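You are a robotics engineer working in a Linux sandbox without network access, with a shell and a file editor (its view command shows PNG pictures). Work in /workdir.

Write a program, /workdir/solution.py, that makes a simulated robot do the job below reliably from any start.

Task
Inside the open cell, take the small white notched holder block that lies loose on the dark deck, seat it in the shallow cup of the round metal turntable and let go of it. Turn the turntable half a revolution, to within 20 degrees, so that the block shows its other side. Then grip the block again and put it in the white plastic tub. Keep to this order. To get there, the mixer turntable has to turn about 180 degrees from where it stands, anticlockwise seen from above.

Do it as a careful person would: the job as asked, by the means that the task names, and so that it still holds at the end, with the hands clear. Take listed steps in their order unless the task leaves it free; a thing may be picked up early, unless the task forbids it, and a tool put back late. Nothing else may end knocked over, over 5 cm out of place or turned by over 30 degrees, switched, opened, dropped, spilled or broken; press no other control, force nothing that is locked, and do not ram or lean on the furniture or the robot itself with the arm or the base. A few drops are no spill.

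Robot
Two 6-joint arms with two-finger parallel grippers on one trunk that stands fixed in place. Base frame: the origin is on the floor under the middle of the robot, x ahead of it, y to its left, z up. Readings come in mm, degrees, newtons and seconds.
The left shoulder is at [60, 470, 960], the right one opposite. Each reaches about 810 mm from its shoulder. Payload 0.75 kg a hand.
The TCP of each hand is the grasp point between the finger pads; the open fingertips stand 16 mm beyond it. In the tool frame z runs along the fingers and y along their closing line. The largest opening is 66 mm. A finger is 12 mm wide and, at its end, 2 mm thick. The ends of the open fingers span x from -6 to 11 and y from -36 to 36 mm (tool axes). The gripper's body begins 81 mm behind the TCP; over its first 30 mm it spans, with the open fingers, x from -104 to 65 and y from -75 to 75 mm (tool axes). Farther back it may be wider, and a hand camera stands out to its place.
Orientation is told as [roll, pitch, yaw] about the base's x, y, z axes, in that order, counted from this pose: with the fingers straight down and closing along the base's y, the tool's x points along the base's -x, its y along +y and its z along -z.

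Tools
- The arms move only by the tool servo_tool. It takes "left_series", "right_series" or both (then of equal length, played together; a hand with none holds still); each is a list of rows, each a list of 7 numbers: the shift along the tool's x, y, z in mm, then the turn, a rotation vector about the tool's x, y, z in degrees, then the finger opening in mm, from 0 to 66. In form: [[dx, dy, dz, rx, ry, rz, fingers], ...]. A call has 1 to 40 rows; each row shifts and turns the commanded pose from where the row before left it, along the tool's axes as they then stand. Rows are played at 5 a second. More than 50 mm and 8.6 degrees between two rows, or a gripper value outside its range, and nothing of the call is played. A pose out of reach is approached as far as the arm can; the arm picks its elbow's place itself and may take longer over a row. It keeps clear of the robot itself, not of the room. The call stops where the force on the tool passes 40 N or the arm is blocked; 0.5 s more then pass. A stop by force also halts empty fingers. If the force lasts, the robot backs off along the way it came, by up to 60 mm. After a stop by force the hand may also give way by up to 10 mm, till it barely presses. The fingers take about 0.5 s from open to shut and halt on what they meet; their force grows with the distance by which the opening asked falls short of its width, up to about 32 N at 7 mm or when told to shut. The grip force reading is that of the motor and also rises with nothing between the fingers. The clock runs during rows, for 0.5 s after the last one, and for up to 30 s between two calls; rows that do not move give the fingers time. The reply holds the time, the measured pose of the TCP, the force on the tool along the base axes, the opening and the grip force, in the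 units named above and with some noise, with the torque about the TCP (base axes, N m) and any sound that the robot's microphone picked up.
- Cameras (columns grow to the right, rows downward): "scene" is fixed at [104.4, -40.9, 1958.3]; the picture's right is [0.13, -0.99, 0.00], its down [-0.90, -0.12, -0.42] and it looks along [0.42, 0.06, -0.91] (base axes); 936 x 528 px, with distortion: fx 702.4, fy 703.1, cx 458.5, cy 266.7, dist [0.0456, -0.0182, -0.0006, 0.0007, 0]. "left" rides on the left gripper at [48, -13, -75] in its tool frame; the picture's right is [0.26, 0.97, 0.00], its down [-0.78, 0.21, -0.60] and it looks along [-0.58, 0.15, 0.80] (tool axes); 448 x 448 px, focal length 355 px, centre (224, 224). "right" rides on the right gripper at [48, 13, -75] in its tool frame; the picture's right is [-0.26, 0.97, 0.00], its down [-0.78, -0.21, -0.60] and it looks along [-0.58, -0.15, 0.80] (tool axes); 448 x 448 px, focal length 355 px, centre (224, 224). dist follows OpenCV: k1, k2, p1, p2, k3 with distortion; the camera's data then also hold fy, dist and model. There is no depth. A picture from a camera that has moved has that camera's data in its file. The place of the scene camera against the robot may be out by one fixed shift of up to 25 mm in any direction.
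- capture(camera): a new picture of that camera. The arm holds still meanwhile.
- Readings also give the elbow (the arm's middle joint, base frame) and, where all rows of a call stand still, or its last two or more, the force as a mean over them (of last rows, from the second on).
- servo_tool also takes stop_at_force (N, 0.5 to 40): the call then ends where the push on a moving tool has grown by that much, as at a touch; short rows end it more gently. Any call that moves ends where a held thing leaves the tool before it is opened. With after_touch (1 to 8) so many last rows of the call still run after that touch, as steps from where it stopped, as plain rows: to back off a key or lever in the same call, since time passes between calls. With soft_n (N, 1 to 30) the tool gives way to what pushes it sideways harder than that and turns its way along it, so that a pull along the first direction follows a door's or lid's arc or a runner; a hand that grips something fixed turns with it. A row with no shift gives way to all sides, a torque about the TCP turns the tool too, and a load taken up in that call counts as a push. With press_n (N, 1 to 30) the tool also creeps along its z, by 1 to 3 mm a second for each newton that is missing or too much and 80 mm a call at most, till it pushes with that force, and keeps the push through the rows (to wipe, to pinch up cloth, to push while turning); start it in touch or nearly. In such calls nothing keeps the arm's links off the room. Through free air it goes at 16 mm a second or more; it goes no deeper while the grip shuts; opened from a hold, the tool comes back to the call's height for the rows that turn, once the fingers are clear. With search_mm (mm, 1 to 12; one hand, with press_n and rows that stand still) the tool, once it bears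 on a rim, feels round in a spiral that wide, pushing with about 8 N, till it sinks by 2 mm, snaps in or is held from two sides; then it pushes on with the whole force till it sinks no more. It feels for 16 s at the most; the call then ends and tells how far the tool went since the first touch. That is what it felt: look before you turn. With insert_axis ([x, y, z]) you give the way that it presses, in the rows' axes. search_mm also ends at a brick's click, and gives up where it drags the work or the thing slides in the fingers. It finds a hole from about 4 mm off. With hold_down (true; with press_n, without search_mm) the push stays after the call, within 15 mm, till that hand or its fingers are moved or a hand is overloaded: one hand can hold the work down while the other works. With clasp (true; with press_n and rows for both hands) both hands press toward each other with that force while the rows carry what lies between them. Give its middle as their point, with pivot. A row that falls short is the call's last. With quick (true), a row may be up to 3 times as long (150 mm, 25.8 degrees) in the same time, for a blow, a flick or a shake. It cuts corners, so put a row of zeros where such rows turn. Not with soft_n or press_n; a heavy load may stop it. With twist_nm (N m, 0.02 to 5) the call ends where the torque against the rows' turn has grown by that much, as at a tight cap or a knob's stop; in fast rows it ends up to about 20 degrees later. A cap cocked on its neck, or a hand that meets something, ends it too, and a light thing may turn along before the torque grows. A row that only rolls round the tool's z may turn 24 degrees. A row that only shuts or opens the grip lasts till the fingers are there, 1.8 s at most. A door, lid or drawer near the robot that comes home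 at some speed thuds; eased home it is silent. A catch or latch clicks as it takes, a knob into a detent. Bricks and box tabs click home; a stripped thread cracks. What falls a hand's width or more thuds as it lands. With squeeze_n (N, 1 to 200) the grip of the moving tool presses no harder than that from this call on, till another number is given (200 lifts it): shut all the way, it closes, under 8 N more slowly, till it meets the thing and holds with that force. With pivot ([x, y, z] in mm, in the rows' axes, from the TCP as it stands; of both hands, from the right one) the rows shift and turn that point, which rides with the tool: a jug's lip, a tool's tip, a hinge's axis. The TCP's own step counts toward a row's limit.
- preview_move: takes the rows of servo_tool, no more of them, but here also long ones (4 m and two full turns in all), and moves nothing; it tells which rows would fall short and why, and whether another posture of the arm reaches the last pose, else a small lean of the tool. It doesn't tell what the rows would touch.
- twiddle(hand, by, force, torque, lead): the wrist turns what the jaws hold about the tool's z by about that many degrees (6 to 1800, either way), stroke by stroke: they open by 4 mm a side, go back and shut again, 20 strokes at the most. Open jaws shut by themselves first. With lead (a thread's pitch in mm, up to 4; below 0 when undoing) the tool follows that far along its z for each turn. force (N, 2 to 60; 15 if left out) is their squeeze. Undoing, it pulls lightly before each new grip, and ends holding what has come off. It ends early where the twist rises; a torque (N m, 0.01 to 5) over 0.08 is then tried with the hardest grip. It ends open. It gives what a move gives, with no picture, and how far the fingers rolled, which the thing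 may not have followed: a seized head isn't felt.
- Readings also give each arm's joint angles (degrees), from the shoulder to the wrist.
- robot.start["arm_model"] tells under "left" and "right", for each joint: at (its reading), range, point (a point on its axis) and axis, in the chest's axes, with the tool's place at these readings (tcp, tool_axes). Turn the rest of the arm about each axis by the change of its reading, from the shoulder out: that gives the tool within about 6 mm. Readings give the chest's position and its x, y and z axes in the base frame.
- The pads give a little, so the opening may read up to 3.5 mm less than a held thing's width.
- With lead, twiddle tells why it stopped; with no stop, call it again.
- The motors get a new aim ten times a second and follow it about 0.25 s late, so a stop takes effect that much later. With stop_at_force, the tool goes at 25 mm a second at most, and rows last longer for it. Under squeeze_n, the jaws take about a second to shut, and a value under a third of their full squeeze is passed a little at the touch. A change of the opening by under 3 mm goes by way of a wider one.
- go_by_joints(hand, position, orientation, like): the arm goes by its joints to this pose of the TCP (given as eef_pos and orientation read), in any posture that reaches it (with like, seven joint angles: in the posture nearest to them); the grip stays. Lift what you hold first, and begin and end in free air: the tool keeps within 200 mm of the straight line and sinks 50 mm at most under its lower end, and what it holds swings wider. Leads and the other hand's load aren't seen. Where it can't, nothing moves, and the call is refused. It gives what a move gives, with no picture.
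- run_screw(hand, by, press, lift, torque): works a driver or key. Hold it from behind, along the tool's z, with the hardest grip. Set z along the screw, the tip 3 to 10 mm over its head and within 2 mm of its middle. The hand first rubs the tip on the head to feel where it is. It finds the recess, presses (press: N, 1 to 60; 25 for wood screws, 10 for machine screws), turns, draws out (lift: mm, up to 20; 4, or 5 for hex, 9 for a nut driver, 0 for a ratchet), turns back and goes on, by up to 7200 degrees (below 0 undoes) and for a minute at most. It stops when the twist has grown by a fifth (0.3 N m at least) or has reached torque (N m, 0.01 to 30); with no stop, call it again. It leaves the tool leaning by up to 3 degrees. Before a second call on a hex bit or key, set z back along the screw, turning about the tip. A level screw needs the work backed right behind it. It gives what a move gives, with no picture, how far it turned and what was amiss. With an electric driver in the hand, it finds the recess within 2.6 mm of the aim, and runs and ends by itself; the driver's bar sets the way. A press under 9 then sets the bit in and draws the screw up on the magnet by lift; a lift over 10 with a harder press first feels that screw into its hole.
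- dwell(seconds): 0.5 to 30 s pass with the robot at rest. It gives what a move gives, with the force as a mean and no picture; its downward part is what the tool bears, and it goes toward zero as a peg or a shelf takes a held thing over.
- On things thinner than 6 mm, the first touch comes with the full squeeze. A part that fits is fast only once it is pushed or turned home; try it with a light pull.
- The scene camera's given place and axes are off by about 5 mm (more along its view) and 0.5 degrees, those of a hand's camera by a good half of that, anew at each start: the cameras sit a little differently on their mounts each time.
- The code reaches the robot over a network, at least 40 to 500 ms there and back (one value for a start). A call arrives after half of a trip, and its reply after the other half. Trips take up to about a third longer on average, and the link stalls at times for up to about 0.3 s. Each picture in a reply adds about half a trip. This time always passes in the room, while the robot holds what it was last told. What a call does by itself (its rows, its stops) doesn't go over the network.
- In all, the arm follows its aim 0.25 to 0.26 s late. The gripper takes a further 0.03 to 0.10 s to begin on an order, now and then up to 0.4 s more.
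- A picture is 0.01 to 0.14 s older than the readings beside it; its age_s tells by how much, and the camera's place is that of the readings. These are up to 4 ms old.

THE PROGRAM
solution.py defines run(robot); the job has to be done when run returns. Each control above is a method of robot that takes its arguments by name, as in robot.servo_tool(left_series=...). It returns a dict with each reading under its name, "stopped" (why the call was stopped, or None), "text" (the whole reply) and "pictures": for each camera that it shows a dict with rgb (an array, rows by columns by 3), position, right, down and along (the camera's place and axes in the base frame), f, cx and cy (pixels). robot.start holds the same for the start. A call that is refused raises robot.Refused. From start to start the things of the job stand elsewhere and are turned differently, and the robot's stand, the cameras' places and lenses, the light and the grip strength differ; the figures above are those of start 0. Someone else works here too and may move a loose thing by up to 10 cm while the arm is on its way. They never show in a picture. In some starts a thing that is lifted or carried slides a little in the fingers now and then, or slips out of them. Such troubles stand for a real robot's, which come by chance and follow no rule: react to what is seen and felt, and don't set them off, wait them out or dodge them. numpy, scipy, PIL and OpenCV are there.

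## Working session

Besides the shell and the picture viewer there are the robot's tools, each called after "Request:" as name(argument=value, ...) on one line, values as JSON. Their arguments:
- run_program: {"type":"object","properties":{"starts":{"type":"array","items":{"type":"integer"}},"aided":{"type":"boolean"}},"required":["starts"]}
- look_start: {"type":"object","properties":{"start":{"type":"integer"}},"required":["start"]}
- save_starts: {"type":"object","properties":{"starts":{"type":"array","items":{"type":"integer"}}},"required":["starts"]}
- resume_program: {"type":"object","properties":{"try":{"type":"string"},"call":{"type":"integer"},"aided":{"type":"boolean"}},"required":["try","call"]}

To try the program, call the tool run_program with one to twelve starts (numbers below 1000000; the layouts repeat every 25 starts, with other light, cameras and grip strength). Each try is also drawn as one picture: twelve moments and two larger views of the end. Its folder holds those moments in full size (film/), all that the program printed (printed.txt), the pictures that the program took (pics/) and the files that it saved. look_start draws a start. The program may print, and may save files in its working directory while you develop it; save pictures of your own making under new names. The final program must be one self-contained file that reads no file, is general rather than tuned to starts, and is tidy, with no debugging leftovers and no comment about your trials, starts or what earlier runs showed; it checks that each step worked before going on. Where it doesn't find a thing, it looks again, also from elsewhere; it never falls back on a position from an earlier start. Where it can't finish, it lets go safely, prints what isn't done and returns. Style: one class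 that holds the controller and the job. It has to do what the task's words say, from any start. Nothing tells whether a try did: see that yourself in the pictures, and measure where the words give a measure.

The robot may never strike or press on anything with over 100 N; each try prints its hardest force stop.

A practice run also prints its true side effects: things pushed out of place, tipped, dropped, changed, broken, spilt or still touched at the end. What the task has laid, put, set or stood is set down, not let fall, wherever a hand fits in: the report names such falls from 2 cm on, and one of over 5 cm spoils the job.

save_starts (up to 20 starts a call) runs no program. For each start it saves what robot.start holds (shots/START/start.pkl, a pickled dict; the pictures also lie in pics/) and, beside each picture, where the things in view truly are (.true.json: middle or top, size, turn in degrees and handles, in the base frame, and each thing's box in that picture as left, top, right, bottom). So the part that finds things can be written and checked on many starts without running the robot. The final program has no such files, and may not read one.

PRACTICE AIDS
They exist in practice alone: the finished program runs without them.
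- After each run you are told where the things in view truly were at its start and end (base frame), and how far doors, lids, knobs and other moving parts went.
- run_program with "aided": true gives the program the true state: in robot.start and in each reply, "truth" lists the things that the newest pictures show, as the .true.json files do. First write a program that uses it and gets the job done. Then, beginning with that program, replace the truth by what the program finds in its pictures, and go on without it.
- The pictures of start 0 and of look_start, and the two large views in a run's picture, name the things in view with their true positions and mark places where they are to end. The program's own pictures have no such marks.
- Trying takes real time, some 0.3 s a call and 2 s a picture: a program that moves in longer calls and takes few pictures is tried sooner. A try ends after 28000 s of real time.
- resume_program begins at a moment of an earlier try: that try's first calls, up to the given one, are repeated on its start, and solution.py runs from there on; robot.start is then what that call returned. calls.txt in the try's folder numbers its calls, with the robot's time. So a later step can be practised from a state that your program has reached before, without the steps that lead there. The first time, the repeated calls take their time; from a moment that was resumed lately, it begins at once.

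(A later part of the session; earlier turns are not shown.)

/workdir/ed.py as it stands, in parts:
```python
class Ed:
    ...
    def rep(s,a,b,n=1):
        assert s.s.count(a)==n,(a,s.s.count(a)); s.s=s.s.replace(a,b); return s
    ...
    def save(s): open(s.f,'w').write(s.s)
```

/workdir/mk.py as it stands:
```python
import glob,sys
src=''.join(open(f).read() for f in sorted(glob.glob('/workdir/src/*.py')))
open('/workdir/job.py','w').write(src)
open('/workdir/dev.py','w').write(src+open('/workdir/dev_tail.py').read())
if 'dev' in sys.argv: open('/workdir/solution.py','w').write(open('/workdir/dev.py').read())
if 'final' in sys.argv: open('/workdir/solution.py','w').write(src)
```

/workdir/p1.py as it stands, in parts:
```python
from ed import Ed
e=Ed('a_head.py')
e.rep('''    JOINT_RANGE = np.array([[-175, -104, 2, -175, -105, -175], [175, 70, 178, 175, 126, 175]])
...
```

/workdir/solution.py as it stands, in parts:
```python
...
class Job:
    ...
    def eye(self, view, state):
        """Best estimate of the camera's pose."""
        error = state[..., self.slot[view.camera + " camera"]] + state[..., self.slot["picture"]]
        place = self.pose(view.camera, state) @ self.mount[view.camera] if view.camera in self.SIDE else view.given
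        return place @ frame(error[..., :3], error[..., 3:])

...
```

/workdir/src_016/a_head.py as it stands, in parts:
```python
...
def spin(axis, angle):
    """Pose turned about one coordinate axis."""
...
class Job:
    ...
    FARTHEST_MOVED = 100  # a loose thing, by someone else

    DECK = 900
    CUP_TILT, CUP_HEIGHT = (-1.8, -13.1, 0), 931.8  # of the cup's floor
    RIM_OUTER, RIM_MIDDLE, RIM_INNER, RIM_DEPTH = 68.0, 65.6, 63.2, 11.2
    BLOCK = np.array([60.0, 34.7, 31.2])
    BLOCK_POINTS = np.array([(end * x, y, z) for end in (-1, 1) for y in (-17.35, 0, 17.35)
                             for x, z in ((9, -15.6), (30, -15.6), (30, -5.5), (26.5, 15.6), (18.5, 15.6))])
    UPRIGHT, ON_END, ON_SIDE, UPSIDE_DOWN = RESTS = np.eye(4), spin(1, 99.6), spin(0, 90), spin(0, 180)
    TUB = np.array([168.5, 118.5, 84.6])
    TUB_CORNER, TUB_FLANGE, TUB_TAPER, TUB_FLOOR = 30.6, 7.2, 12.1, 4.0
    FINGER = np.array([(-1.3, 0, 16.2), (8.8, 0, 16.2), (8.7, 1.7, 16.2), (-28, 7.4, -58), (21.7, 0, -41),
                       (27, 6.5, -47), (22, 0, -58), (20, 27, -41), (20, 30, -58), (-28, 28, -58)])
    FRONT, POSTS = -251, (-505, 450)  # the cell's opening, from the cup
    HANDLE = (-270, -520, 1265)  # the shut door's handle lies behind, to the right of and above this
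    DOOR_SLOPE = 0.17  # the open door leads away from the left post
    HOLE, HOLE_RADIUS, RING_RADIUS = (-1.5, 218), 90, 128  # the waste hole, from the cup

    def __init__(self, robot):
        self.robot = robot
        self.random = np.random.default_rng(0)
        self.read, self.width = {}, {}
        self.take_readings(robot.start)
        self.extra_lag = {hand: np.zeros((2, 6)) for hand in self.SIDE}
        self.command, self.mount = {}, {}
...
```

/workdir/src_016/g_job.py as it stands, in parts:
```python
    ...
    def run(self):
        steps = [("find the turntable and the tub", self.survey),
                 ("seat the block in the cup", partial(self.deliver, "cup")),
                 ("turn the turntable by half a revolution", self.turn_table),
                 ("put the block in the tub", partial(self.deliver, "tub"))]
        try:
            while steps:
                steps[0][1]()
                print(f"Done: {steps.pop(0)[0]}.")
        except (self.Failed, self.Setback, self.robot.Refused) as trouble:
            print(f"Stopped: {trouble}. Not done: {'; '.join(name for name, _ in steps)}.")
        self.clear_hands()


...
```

```bash
cd /workdir && python3 - <<'E'
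from ed import Ed
Ed('g_job.py').rep("""        except (self.Failed, self.Setback, self.robot.Refused) as trouble:
            print(f"Stopped:""","""        except Exception as trouble:  # whatever the cause, the hands are to be cleared
            print(f"Stopped:""").save()
e=Ed('a_head.py')
e.rep("""    UPRIGHT, ON_END, ON_SIDE, UPSIDE_DOWN = RESTS = np.eye(4), spin(1, 99.6), spin(0, 90), spin(0, 180)
""","""    UPRIGHT, ON_END = np.eye(4), spin(1, 99.6)
    RESTS = UPRIGHT, ON_END, spin(0, 90), spin(0, 180)  # the block may also lie on its side or upside down
""")
e.rep("""    HOLE, HOLE_RADIUS, RING_RADIUS = (-1.5, 218), 90, 128  # the waste hole, from the cup""",
"""    HOLE, RING_RADIUS = (-1.5, 218), 128  # the waste hole's middle, from the cup, and the ring round it""")
e.save()
E
tail -c 50 src/*.py | od -c | grep -c . >/dev/null; for f in src/*.py; do tail -c 2 $f | od -c | head -1; done; python3 mk.py final; grep -n -B2 -- '# ------' solution.py; tail -c 30 solution.py | od -c; python3 -c "import solution"; awk 'length>120' solution.py
```

```text
0000000  \n  \n
0000000  \n  \n
0000000  \n  \n
0000000  \n  \n
0000000   )  \n
0000000  \n  \n
0000000   )  \n
127-        self.start_filter()
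128-
129:    # ---------------------------------------------------------------- kinematics
--
170-        return self.read[hand] + self.joint_error(hand, self.read[hand])
171-
172:    # ---------------------------------------------------------------- shapes
--
252-        return SimpleNamespace(edges=np.array(edges), radius=0, blur=0.5, hulls=[])
253-
254:    # ---------------------------------------------------------------- seeing
--
615-        return best is not None
616-
617:    # ---------------------------------------------------------------- planning
--
901-                return joints
902-        raise self.Setback("no free way for the arm")
903:    # ---------------------------------------------------------------- moving
--
1005-            raise self.Setback("the block has slipped out of the fingers")
1006-
1007:    # ---------------------------------------------------------------- the job
0000000   (   r   o   b   o   t   )   :  \n                   J   o   b
0000020   (   r   o   b   o   t   )   .   r   u   n   (   )  \n
0000036
```

```bash
cd /workdir && echo >> src/e_plan.py && python3 mk.py final && sed -n 900,906p solution.py && python3 -c "import solution" && md5sum solution.py
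```

```text
            if fault < 2.5 and (risk < 5 or first is None):
                return joints
        raise self.Setback("no free way for the arm")

    # ---------------------------------------------------------------- moving

    def take_readings(self, reply):
0769a5066dcf764b010d65cc44bda470  solution.py
```

Request:
run_program(starts=[100,101,102,103,104,105,106,107,108,109,110,111])

```text
start 100: the program ran to its end; ended at 400 s after 118 calls; force stops 0; side effects: none; picture: runs/017_start100/film.png
truly, at the start (base frame, mm): large syringe holder middle [501.0, 220.0, 916.0], turned -158.0 degrees; mixer cup top [592.0, 134.0, 936.0], turned -90.0 degrees; mixer turntable middle [593.0, 134.0, 934.0], turned to -0.0 degrees (shut 0.0, open 360.0); plastic tub middle [553.0, -162.0, 944.0], turned -11.0 degrees; folded wipe middle [512.0, -709.0, 1087.0], its own corners [[474.0, -659.0, 1085.0], [472.0, -661.0, 1086.0], [472.0, -663.0, 1086.0], [475.0, -661.0, 1087.0]], 27% lying open; loading door lock middle [379.0, -403.0, 1294.0], turned to 90.0 degrees (shut 0.0, open 90.0); loading door handle middle [347.0, -402.0, 1370.0], turned to 0.0 degrees (shut 0.0, open 90.0); loading door middle [364.0, -886.0, 1422.0], turned to 0.0 degrees (shut 0.0, open 100.0)
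truly, at the end (base frame, mm): large syringe holder middle [539.0, -161.0, 920.0], turned 66.0 degrees; mixer cup top [592.0, 134.0, 936.0], turned 89.0 degrees; mixer turntable middle [593.0, 134.0, 934.0], turned to 178.8 degrees (shut 0.0, open 360.0); plastic tub middle [553.0, -162.0, 944.0], turned -11.0 degrees; loading door lock middle [379.0, -403.0, 1294.0], turned to 90.0 degrees (shut 0.0, open 90.0); loading door handle middle [347.0, -402.0, 1370.0], turned to 0.0 degrees (shut 0.0, open 90.0)
truly, parts that move: mixer turntable turns from 0 (shut) to 360 (open) degrees: -0 at the start, -2.2 to 178.8 on the way, 178.8 at the end; loading door lock turns from 0 (shut) to 90 (open) degrees: 90 at the start, 90 to 90 on the way, 90 at the end; loading door handle turns from 0 (shut) to 90 (open) degrees: 0 at the start, 0 to 0 on the way, 0 at the end; loading door turns from 0 (shut) to 100 (open) degrees: 0 at the start, 0 to 0 on the way, 0 at the end
Done: find the turntable and the tub.
Done: seat the block in the cup.
The turntable has turned by 88 degrees.
The turntable has turned by 179 degrees.
Done: turn the turntable by half a revolution.
Trying again: the tub is not where it was.
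Done: put the block in the tub.

start 101: the program ran to its end; ended at 224 s after 79 calls; force stops 0; side effects: none; picture: runs/017_start101/film.png
truly, at the start (base frame, mm): large syringe holder middle [484.0, 302.0, 916.0], turned 136.0 degrees; mixer cup top [592.0, 184.0, 936.0], turned -90.0 degrees; mixer turntable middle [593.0, 184.0, 934.0], turned to -0.0 degrees (shut 0.0, open 360.0); plastic tub middle [547.0, -6.0, 944.0], turned 62.0 degrees; folded wipe middle [512.0, -659.0, 1087.0], its own corners [[474.0, -609.0, 1085.0], [472.0, -611.0, 1086.0], [472.0, -613.0, 1086.0], [475.0, -611.0, 1087.0]], 27% lying open; loading door lock middle [379.0, -353.0, 1294.0], turned to 90.0 degrees (shut 0.0, open 90.0); loading door middle [364.0, -836.0, 1422.0], turned to 0.0 degrees (shut 0.0, open 100.0); loading door handle middle [347.0, -352.0, 1370.0], turned to 0.0 degrees (shut 0.0, open 90.0)
truly, at the end (base frame, mm): large syringe holder middle [550.0, -1.0, 933.0], turned 144.0 degrees; mixer cup top [592.0, 184.0, 936.0], turned 90.0 degrees; mixer turntable middle [593.0, 184.0, 934.0], turned to 180.1 degrees (shut 0.0, open 360.0); plastic tub middle [547.0, -6.0, 944.0], turned 62.0 degrees; folded wipe middle [512.0, -659.0, 1087.0], its own corners [[474.0, -609.0, 1085.0], [472.0, -611.0, 1086.0], [472.0, -613.0, 1086.0], [475.0, -611.0, 1087.0]], 27% lying open; loading door lock middle [379.0, -353.0, 1294.0], turned to 90.0 degrees (shut 0.0, open 90.0); loading door middle [364.0, -836.0, 1422.0], turned to 0.0 degrees (shut 0.0, open 100.0); loading door handle middle [347.0, -352.0, 1370.0], turned to 0.0 degrees (shut 0.0, open 90.0)
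truly, parts that move: mixer turntable turns from 0 (shut) to 360 (open) degrees: -0 at the start, -0.6 to 180.1 on the way, 180.1 at the end; loading door lock turns from 0 (shut) to 90 (open) degrees: 90 at the start, 90 to 90 on the way, 90 at the end; loading door turns from 0 (shut) to 100 (open) degrees: 0 at the start, 0 to 0 on the way, 0 at the end; loading door handle turns from 0 (shut) to 90 (open) degrees: 0 at the start, 0 to 0 on the way, 0 at the end
Done: find the turntable and the tub.
Done: seat the block in the cup.
The turntable has turned by 92 degrees.
The turntable has turned by 181 degrees.
Done: turn the turntable by half a revolution.
Done: put the block in the tub.

start 102: the program ran to its end; ended at 345 s after 118 calls; force stops 0; side effects: none; picture: runs/017_start102/film.png
truly, at the start (base frame, mm): large syringe holder middle [437.0, 194.0, 916.0], turned 55.0 degrees; mixer cup top [592.0, 184.0, 936.0], turned -90.0 degrees; mixer turntable middle [593.0, 184.0, 934.0], turned to -0.0 degrees (shut 0.0, open 360.0); plastic tub middle [570.0, -161.0, 944.0], turned 161.0 degrees; folded wipe middle [512.0, -659.0, 1087.0], its own corners [[474.0, -609.0, 1085.0], [472.0, -611.0, 1086.0], [472.0, -613.0, 1086.0], [475.0, -611.0, 1087.0]], 27% lying open; loading door lock middle [379.0, -353.0, 1294.0], turned to 90.0 degrees (shut 0.0, open 90.0); loading door middle [364.0, -836.0, 1422.0], turned to 0.0 degrees (shut 0.0, open 100.0); loading door handle middle [347.0, -352.0, 1370.0], turned to 0.0 degrees (shut 0.0, open 90.0)
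truly, at the end (base frame, mm): large syringe holder middle [532.0, -129.0, 933.0], turned 138.0 degrees; mixer cup top [592.0, 184.0, 936.0], turned 89.0 degrees; mixer turntable middle [593.0, 184.0, 934.0], turned to 179.0 degrees (shut 0.0, open 360.0); plastic tub middle [569.0, -161.0, 944.0], turned 161.0 degrees; folded wipe middle [512.0, -659.0, 1087.0], its own corners [[474.0, -609.0, 1085.0], [472.0, -611.0, 1086.0], [472.0, -613.0, 1086.0], [475.0, -611.0, 1087.0]], 27% lying open; loading door lock middle [379.0, -353.0, 1294.0], turned to 90.0 degrees (shut 0.0, open 90.0); loading door middle [364.0, -836.0, 1422.0], turned to 0.0 degrees (shut 0.0, open 100.0); loading door handle middle [347.0, -352.0, 1370.0], turned to 0.0 degrees (shut 0.0, open 90.0)
truly, parts that move: mixer turntable turns from 0 (shut) to 360 (open) degrees: -0 at the start, -0 to 179.1 on the way, 179 at the end; loading door lock turns from 0 (shut) to 90 (open) degrees: 90 at the start, 90 to 90 on the way, 90 at the end; loading door turns from 0 (shut) to 100 (open) degrees: 0 at the start, 0 to 0 on the way, 0 at the end; loading door handle turns from 0 (shut) to 90 (open) degrees: 0 at the start, 0 to 0 on the way, 0 at the end
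Done: find the turntable and the tub.
Trying again: the block has slipped out of the fingers.
Done: seat the block in the cup.
The turntable has turned by 89 degrees.
The turntable has turned by 177 degrees.
Done: turn the turntable by half a revolution.
Trying again: the block has slipped out of the fingers.
Done: put the block in the tub.

start 103: the program ran to its end; ended at 252 s after 79 calls; force stops 0; side effects: none; picture: runs/017_start103/film.png
truly, at the start (base frame, mm): large syringe holder middle [433.0, 266.0, 916.0], turned 75.0 degrees; mixer cup top [542.0, 184.0, 936.0], turned -90.0 degrees; mixer turntable middle [543.0, 184.0, 934.0], turned to -0.0 degrees (shut 0.0, open 360.0); plastic tub middle [450.0, -14.0, 944.0], turned 42.0 degrees; folded wipe middle [462.0, -659.0, 1087.0], its own corners [[424.0, -609.0, 1085.0], [422.0, -611.0, 1086.0], [422.0, -613.0, 1086.0], [425.0, -611.0, 1087.0]], 27% lying open; bottle holder middle [495.0, -662.0, 1270.0], turned -90.0 degrees; loading door middle [314.0, -836.0, 1422.0], turned to 0.0 degrees (shut 0.0, open 100.0)
truly, at the end (base frame, mm): large syringe holder middle [462.0, -8.0, 920.0], turned 128.0 degrees; mixer cup top [542.0, 184.0, 936.0], turned 93.0 degrees; mixer turntable middle [543.0, 184.0, 934.0], turned to 182.9 degrees (shut 0.0, open 360.0); plastic tub middle [450.0, -14.0, 944.0], turned 42.0 degrees; folded wipe middle [462.0, -659.0, 1087.0], its own corners [[424.0, -609.0, 1085.0], [422.0, -611.0, 1086.0], [422.0, -613.0, 1086.0], [425.0, -611.0, 1087.0]], 27% lying open; bottle holder middle [495.0, -662.0, 1270.0], turned -90.0 degrees; loading door middle [314.0, -836.0, 1422.0], turned to 0.0 degrees (shut 0.0, open 100.0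)
truly, parts that move: mixer turntable turns from 0 (shut) to 360 (open) degrees: -0 at the start, -0 to 182.9 on the way, 182.9 at the end; loading door turns from 0 (shut) to 100 (open) degrees: 0 at the start, 0 to 0 on the way, 0 at the end
Done: find the turntable and the tub.
Done: seat the block in the cup.
The turntable has turned by 91 degrees.
The turntable has turned by 182 degrees.
Done: turn the turntable by half a revolution.
Done: put the block in the tub.

start 104: the program ran to its end; ended at 264 s after 85 calls; force stops 0; side effects: none; picture: runs/017_start104/film.png
truly, at the start (base frame, mm): large syringe holder middle [376.0, 222.0, 916.0], turned -6.0 degrees; mixer cup top [542.0, 134.0, 936.0], turned -90.0 degrees; mixer turntable middle [543.0, 134.0, 934.0], turned to -0.0 degrees (shut 0.0, open 360.0); plastic tub middle [511.0, -25.0, 944.0], turned 20.0 degrees; folded wipe middle [462.0, -709.0, 1087.0], its own corners [[424.0, -659.0, 1085.0], [422.0, -661.0, 1086.0], [422.0, -663.0, 1086.0], [425.0, -661.0, 1087.0]], 27% lying open; loading door lock middle [329.0, -403.0, 1294.0], turned to 90.0 degrees (shut 0.0, open 90.0); loading door middle [314.0, -886.0, 1422.0], turned to 0.0 degrees (shut 0.0, open 100.0)
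truly, at the end (base frame, mm): large syringe holder middle [499.0, -32.0, 933.0], turned 113.0 degrees; mixer cup top [542.0, 134.0, 936.0], turned 89.0 degrees; mixer turntable middle [543.0, 134.0, 934.0], turned to 179.3 degrees (shut 0.0, open 360.0); plastic tub middle [511.0, -25.0, 944.0], turned 20.0 degrees; folded wipe middle [462.0, -709.0, 1087.0], its own corners [[424.0, -659.0, 1085.0], [422.0, -661.0, 1086.0], [422.0, -663.0, 1086.0], [425.0, -661.0, 1087.0]], 27% lying open; loading door lock middle [329.0, -403.0, 1294.0], turned to 90.0 degrees (shut 0.0, open 90.0); loading door middle [314.0, -886.0, 1422.0], turned to 0.0 degrees (shut 0.0, open 100.0)
truly, parts that move: mixer turntable turns from 0 (shut) to 360 (open) degrees: -0 at the start, -0.6 to 179.3 on the way, 179.3 at the end; loading door lock turns from 0 (shut) to 90 (open) degrees: 90 at the start, 90 to 90 on the way, 90 at the end; loading door turns from 0 (shut) to 100 (open) degrees: 0 at the start, 0 to 0 on the way, 0 at the end
Done: find the turntable and the tub.
Done: seat the block in the cup.
The turntable has turned by 88 degrees.
The turntable has turned by 179 degrees.
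Done: turn the turntable by half a revolution.
Done: put the block in the tub.

start 105: the program ran to its end; ended at 252 s after 84 calls; force stops 0; side effects: none; picture: runs/017_start105/film.png
truly, at the start (base frame, mm): large syringe holder middle [488.0, 234.0, 916.0], turned 173.0 degrees; mixer cup top [592.0, 184.0, 936.0], turned -90.0 degrees; mixer turntable middle [593.0, 184.0, 934.0], turned to -0.0 degrees (shut 0.0, open 360.0); plastic tub middle [456.0, -25.0, 944.0], turned 58.0 degrees; folded wipe middle [512.0, -659.0, 1087.0], its own corners [[474.0, -609.0, 1085.0], [472.0, -611.0, 1086.0], [472.0, -613.0, 1086.0], [475.0, -611.0, 1087.0]], 27% lying open; loading door lock middle [379.0, -353.0, 1294.0], turned to 90.0 degrees (shut 0.0, open 90.0); loading door middle [364.0, -836.0, 1422.0], turned to 0.0 degrees (shut 0.0, open 100.0)
truly, at the end (base frame, mm): large syringe holder middle [476.0, -13.0, 920.0], turned 142.0 degrees; mixer cup top [592.0, 184.0, 936.0], turned 89.0 degrees; mixer turntable middle [593.0, 184.0, 934.0], turned to 178.7 degrees (shut 0.0, open 360.0); plastic tub middle [456.0, -25.0, 944.0], turned 58.0 degrees; folded wipe middle [512.0, -659.0, 1087.0], its own corners [[474.0, -609.0, 1085.0], [472.0, -611.0, 1086.0], [472.0, -613.0, 1086.0], [475.0, -611.0, 1087.0]], 27% lying open; loading door lock middle [379.0, -353.0, 1294.0], turned to 90.0 degrees (shut 0.0, open 90.0); loading door middle [364.0, -836.0, 1422.0], turned to 0.0 degrees (shut 0.0, open 100.0)
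truly, parts that move: mixer turntable turns from 0 (shut) to 360 (open) degrees: -0 at the start, -0.2 to 178.7 on the way, 178.7 at the end; loading door lock turns from 0 (shut) to 90 (open) degrees: 90 at the start, 90 to 90 on the way, 90 at the end; loading door turns from 0 (shut) to 100 (open) degrees: 0 at the start, 0 to 0 on the way, 0 at the end
Done: find the turntable and the tub.
Done: seat the block in the cup.
The turntable has turned by 93 degrees.
The turntable has turned by 176 degrees.
Done: turn the turntable by half a revolution.
Done: put the block in the tub.

start 106: the program ran to its end; ended at 276 s after 85 calls; force stops 0; side effects: none; picture: runs/017_start106/film.png
truly, at the start (base frame, mm): large syringe holder middle [463.0, 197.0, 916.0], turned -108.0 degrees; mixer cup top [592.0, 184.0, 936.0], turned -90.0 degrees; mixer turntable middle [593.0, 184.0, 934.0], turned to -0.0 degrees (shut 0.0, open 360.0); plastic tub middle [462.0, -63.0, 944.0], turned 92.0 degrees; folded wipe middle [512.0, -659.0, 1087.0], its own corners [[474.0, -609.0, 1085.0], [472.0, -611.0, 1086.0], [472.0, -613.0, 1086.0], [475.0, -611.0, 1087.0]], 27% lying open; loading door lock middle [379.0, -353.0, 1294.0], turned to 90.0 degrees (shut 0.0, open 90.0); loading door middle [364.0, -836.0, 1422.0], turned to 0.0 degrees (shut 0.0, open 100.0); loading door handle middle [347.0, -352.0, 1370.0], turned to 0.0 degrees (shut 0.0, open 90.0)
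truly, at the end (base frame, mm): large syringe holder middle [467.0, -65.0, 933.0], turned 5.0 degrees; mixer cup top [592.0, 184.0, 936.0], turned 91.0 degrees; mixer turntable middle [593.0, 184.0, 934.0], turned to 181.4 degrees (shut 0.0, open 360.0); plastic tub middle [462.0, -63.0, 944.0], turned 92.0 degrees; folded wipe middle [512.0, -659.0, 1087.0], its own corners [[474.0, -609.0, 1085.0], [472.0, -611.0, 1086.0], [472.0, -613.0, 1086.0], [475.0, -611.0, 1087.0]], 27% lying open; loading door lock middle [379.0, -353.0, 1294.0], turned to 90.0 degrees (shut 0.0, open 90.0); loading door middle [364.0, -836.0, 1422.0], turned to 0.0 degrees (shut 0.0, open 100.0); loading door handle middle [347.0, -352.0, 1370.0], turned to 0.0 degrees (shut 0.0, open 90.0)
truly, parts that move: mixer turntable turns from 0 (shut) to 360 (open) degrees: -0 at the start, -0 to 181.4 on the way, 181.4 at the end; loading door lock turns from 0 (shut) to 90 (open) degrees: 90 at the start, 90 to 90 on the way, 90 at the end; loading door turns from 0 (shut) to 100 (open) degrees: 0 at the start, 0 to 0 on the way, 0 at the end; loading door handle turns from 0 (shut) to 90 (open) degrees: 0 at the start, 0 to 0 on the way, 0 at the end
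Done: find the turntable and the tub.
Done: seat the block in the cup.
The turntable has turned by 91 degrees.
The turntable has turned by 181 degrees.
Done: turn the turntable by half a revolution.
Done: put the block in the tub.

start 107: the program ran to its end; ended at 347 s after 108 calls; force stops 0; side effects: none; picture: runs/017_start107/film.png
truly, at the start (base frame, mm): large syringe holder middle [444.0, 159.0, 916.0], turned 41.0 degrees; mixer cup top [542.0, 134.0, 936.0], turned -90.0 degrees; mixer turntable middle [543.0, 134.0, 934.0], turned to -0.0 degrees (shut 0.0, open 360.0); plastic tub middle [497.0, -81.0, 944.0], turned -146.0 degrees; folded wipe middle [462.0, -709.0, 1087.0], its own corners [[424.0, -659.0, 1085.0], [422.0, -661.0, 1086.0], [422.0, -663.0, 1086.0], [425.0, -661.0, 1087.0]], 27% lying open; loading door middle [314.0, -886.0, 1422.0], turned to 0.0 degrees (shut 0.0, open 100.0)
truly, at the end (base frame, mm): large syringe holder middle [511.0, -72.0, 920.0], turned 118.0 degrees; mixer cup top [542.0, 134.0, 936.0], turned 86.0 degrees; mixer turntable middle [543.0, 134.0, 934.0], turned to 175.7 degrees (shut 0.0, open 360.0); plastic tub middle [497.0, -81.0, 944.0], turned -146.0 degrees
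truly, parts that move: mixer turntable turns from 0 (shut) to 360 (open) degrees: -0 at the start, -0 to 175.8 on the way, 175.7 at the end; loading door turns from 0 (shut) to 100 (open) degrees: 0 at the start, 0 to 0 on the way, 0 at the end
Done: find the turntable and the tub.
Done: seat the block in the cup.
The turntable has turned by 88 degrees.
The turntable has turned by 177 degrees.
Done: turn the turntable by half a revolution.
Done: put the block in the tub.

start 108: the program ran to its end; ended at 336 s after 108 calls; force stops 0; side effects: none; picture: runs/017_start108/film.png
truly, at the start (base frame, mm): large syringe holder middle [395.0, 253.0, 916.0], turned -134.0 degrees; mixer cup top [542.0, 134.0, 936.0], turned -90.0 degrees; mixer turntable middle [543.0, 134.0, 934.0], turned to -0.0 degrees (shut 0.0, open 360.0); plastic tub middle [413.0, -140.0, 944.0], turned 160.0 degrees; folded wipe middle [462.0, -709.0, 1087.0], its own corners [[424.0, -659.0, 1085.0], [422.0, -661.0, 1086.0], [422.0, -663.0, 1086.0], [425.0, -661.0, 1087.0]], 27% lying open; loading door lock middle [329.0, -403.0, 1294.0], turned to 90.0 degrees (shut 0.0, open 90.0); bottle holder middle [495.0, -712.0, 1270.0], turned -90.0 degrees; loading door handle middle [297.0, -402.0, 1370.0], turned to 0.0 degrees (shut 0.0, open 90.0); loading door middle [314.0, -886.0, 1422.0], turned to 0.0 degrees (shut 0.0, open 100.0)
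truly, at the end (base frame, mm): large syringe holder middle [400.0, -143.0, 920.0], turned 73.0 degrees; mixer cup top [542.0, 134.0, 936.0], turned 88.0 degrees; mixer turntable middle [543.0, 134.0, 934.0], turned to 178.3 degrees (shut 0.0, open 360.0); plastic tub middle [411.0, -143.0, 944.0], turned 162.0 degrees; loading door lock middle [329.0, -403.0, 1294.0], turned to 90.0 degrees (shut 0.0, open 90.0); loading door handle middle [297.0, -402.0, 1370.0], turned to 0.0 degrees (shut 0.0, open 90.0)
truly, parts that move: mixer turntable turns from 0 (shut) to 360 (open) degrees: -0 at the start, -0.9 to 178.3 on the way, 178.3 at the end; loading door lock turns from 0 (shut) to 90 (open) degrees: 90 at the start, 90 to 90 on the way, 90 at the end; loading door handle turns from 0 (shut) to 90 (open) degrees: 0 at the start, 0 to 0 on the way, 0 at the end; loading door turns from 0 (shut) to 100 (open) degrees: 0 at the start, 0 to 0 on the way, 0 at the end; left hatch lock turns from 0 (shut) to 90 (open) degrees: 0 at the start, 0 to 0 on the way, 0 at the end
Done: find the turntable and the tub.
Done: seat the block in the cup.
The turntable has turned by 86 degrees.
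The turntable has turned by 178 degrees.
Done: turn the turntable by half a revolution.
Done: put the block in the tub.

start 109: the program ran to its end; ended at 335 s after 106 calls; force stops 0; side effects: none; picture: runs/017_start109/film.png
truly, at the start (base frame, mm): large syringe holder middle [414.0, 172.0, 916.0], turned -63.0 degrees; mixer cup top [592.0, 134.0, 936.0], turned -90.0 degrees; mixer turntable middle [593.0, 134.0, 934.0], turned to -0.0 degrees (shut 0.0, open 360.0); plastic tub middle [484.0, -105.0, 944.0], turned 63.0 degrees; folded wipe middle [512.0, -709.0, 1087.0], its own corners [[474.0, -659.0, 1085.0], [472.0, -661.0, 1086.0], [472.0, -663.0, 1086.0], [475.0, -661.0, 1087.0]], 27% lying open; loading door lock middle [379.0, -403.0, 1294.0], turned to 90.0 degrees (shut 0.0, open 90.0); loading door handle middle [347.0, -402.0, 1370.0], turned to 0.0 degrees (shut 0.0, open 90.0); loading door middle [364.0, -886.0, 1422.0], turned to 0.0 degrees (shut 0.0, open 100.0)
truly, at the end (base frame, mm): large syringe holder middle [489.0, -89.0, 920.0], turned 123.0 degrees; mixer cup top [592.0, 134.0, 936.0], turned 89.0 degrees; mixer turntable middle [593.0, 134.0, 934.0], turned to 179.5 degrees (shut 0.0, open 360.0); plastic tub middle [484.0, -105.0, 944.0], turned 63.0 degrees; loading door lock middle [379.0, -403.0, 1294.0], turned to 90.0 degrees (shut 0.0, open 90.0); loading door handle middle [347.0, -402.0, 1370.0], turned to 0.0 degrees (shut 0.0, open 90.0); left hatch lock middle [98.0, 683.0, 1150.0], turned to 0.0 degrees (shut 0.0, open 90.0)
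truly, parts that move: mixer turntable turns from 0 (shut) to 360 (open) degrees: -0 at the start, -2.7 to 179.5 on the way, 179.5 at the end; loading door lock turns from 0 (shut) to 90 (open) degrees: 90 at the start, 90 to 90 on the way, 90 at the end; loading door handle turns from 0 (shut) to 90 (open) degrees: 0 at the start, 0 to 0 on the way, 0 at the end; loading door turns from 0 (shut) to 100 (open) degrees: 0 at the start, 0 to 0 on the way, 0 at the end; left hatch lock turns from 0 (shut) to 90 (open) degrees: 0 at the start, 0 to 0 on the way, 0 at the end
Done: find the turntable and the tub.
Done: seat the block in the cup.
The turntable has turned by 88 degrees.
The turntable has turned by 180 degrees.
Done: turn the turntable by half a revolution.
Done: put the block in the tub.

start 110: the program ran to its end; ended at 372 s after 124 calls; force stops 0; side effects: none; picture: runs/017_start110/film.png
truly, at the start (base frame, mm): large syringe holder middle [521.0, 201.0, 916.0], turned -32.0 degrees; mixer cup top [642.0, 134.0, 936.0], turned -90.0 degrees; mixer turntable middle [643.0, 134.0, 934.0], turned to -0.0 degrees (shut 0.0, open 360.0); plastic tub middle [662.0, -231.0, 944.0], turned -12.0 degrees; loading door lock middle [429.0, -403.0, 1294.0], turned to 90.0 degrees (shut 0.0, open 90.0); loading door handle middle [397.0, -402.0, 1370.0], turned to 0.0 degrees (shut 0.0, open 90.0); folded wipe middle [562.0, -709.0, 1087.0], its own corners [[524.0, -659.0, 1085.0], [522.0, -661.0, 1086.0], [522.0, -663.0, 1086.0], [525.0, -661.0, 1087.0]], 27% lying open; loading door middle [414.0, -886.0, 1422.0], turned to 0.0 degrees (shut 0.0, open 100.0)
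truly, at the end (base frame, mm): large syringe holder middle [643.0, -218.0, 933.0], turned 28.0 degrees; mixer cup top [642.0, 134.0, 936.0], turned 89.0 degrees; mixer turntable middle [643.0, 134.0, 934.0], turned to 179.6 degrees (shut 0.0, open 360.0); plastic tub middle [662.0, -231.0, 944.0], turned -12.0 degrees; loading door lock middle [429.0, -403.0, 1294.0], turned to 90.0 degrees (shut 0.0, open 90.0); loading door handle middle [397.0, -402.0, 1370.0], turned to 0.0 degrees (shut 0.0, open 90.0)
truly, parts that move: mixer turntable turns from 0 (shut) to 360 (open) degrees: -0 at the start, -0 to 179.6 on the way, 179.6 at the end; loading door lock turns from 0 (shut) to 90 (open) degrees: 90 at the start, 90 to 90 on the way, 90 at the end; loading door handle turns from 0 (shut) to 90 (open) degrees: 0 at the start, 0 to 0 on the way, 0 at the end; loading door turns from 0 (shut) to 100 (open) degrees: 0 at the start, 0 to 0 on the way, 0 at the end
Done: find the turntable and the tub.
Trying again: the block is not where it was.
Done: seat the block in the cup.
The turntable has turned by 90 degrees.
The turntable has turned by 179 degrees.
Done: turn the turntable by half a revolution.
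Done: put the block in the tub.

start 111: the program ran to its end; ended at 400 s after 118 calls; force stops 0; side effects: none; picture: runs/017_start111/film.png
truly, at the start (base frame, mm): large syringe holder middle [458.0, 409.0, 916.0], turned 29.0 degrees; mixer cup top [592.0, 184.0, 936.0], turned -90.0 degrees; mixer turntable middle [593.0, 184.0, 934.0], turned to -0.0 degrees (shut 0.0, open 360.0); plastic tub middle [551.0, -111.0, 944.0], turned -117.0 degrees; folded wipe middle [512.0, -659.0, 1087.0], its own corners [[474.0, -609.0, 1085.0], [472.0, -611.0, 1086.0], [472.0, -613.0, 1086.0], [475.0, -611.0, 1087.0]], 27% lying open; loading door lock middle [379.0, -353.0, 1294.0], turned to 90.0 degrees (shut 0.0, open 90.0); loading door middle [364.0, -836.0, 1422.0], turned to 0.0 degrees (shut 0.0, open 100.0); loading door handle middle [347.0, -352.0, 1370.0], turned to 0.0 degrees (shut 0.0, open 90.0)
truly, at the end (base frame, mm): large syringe holder middle [571.0, -93.0, 920.0], turned -52.0 degrees; mixer cup top [592.0, 184.0, 936.0], turned 89.0 degrees; mixer turntable middle [593.0, 184.0, 934.0], turned to 179.6 degrees (shut 0.0, open 360.0); plastic tub middle [555.0, -108.0, 944.0], turned -117.0 degrees; loading door lock middle [379.0, -353.0, 1294.0], turned to 90.0 degrees (shut 0.0, open 90.0); loading door handle middle [347.0, -352.0, 1370.0], turned to 0.0 degrees (shut 0.0, open 90.0)
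truly, parts that move: mixer turntable turns from 0 (shut) to 360 (open) degrees: -0 at the start, -1.4 to 179.6 on the way, 179.6 at the end; loading door lock turns from 0 (shut) to 90 (open) degrees: 90 at the start, 90 to 90 on the way, 90 at the end; loading door turns from 0 (shut) to 100 (open) degrees: 0 at the start, 0 to 0 on the way, 0 at the end; loading door handle turns from 0 (shut) to 90 (open) degrees: 0 at the start, 0 to 0 on the way, 0 at the end; side shutter slides from 0 (shut) to 235 (open) mm: 0 at the start, 0 to 0 on the way, 0 at the end
Done: find the turntable and the tub.
Trying again: the block is not where it was.
Done: seat the block in the cup.
The turntable has turned by 86 degrees.
The turntable has turned by 179 degrees.
Done: turn the turntable by half a revolution.
Done: put the block in the tub.
```

```bash
cd /workdir && md5sum solution.py; ls runs/017_start102 runs/017_start102/film
```

```text
0769a5066dcf764b010d65cc44bda470  solution.py
runs/017_start102:
calls.txt
film
film.png
pics
printed.txt
solution.py

runs/017_start102/film:
00_0s.png
01_26s.png
02_41s.png
03_62s.png
04_85s.png
05_104s.png
06_119s.png
07_144s.png
08_178s.png
09_255s.png
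10_304s.png
11_345s.png
```

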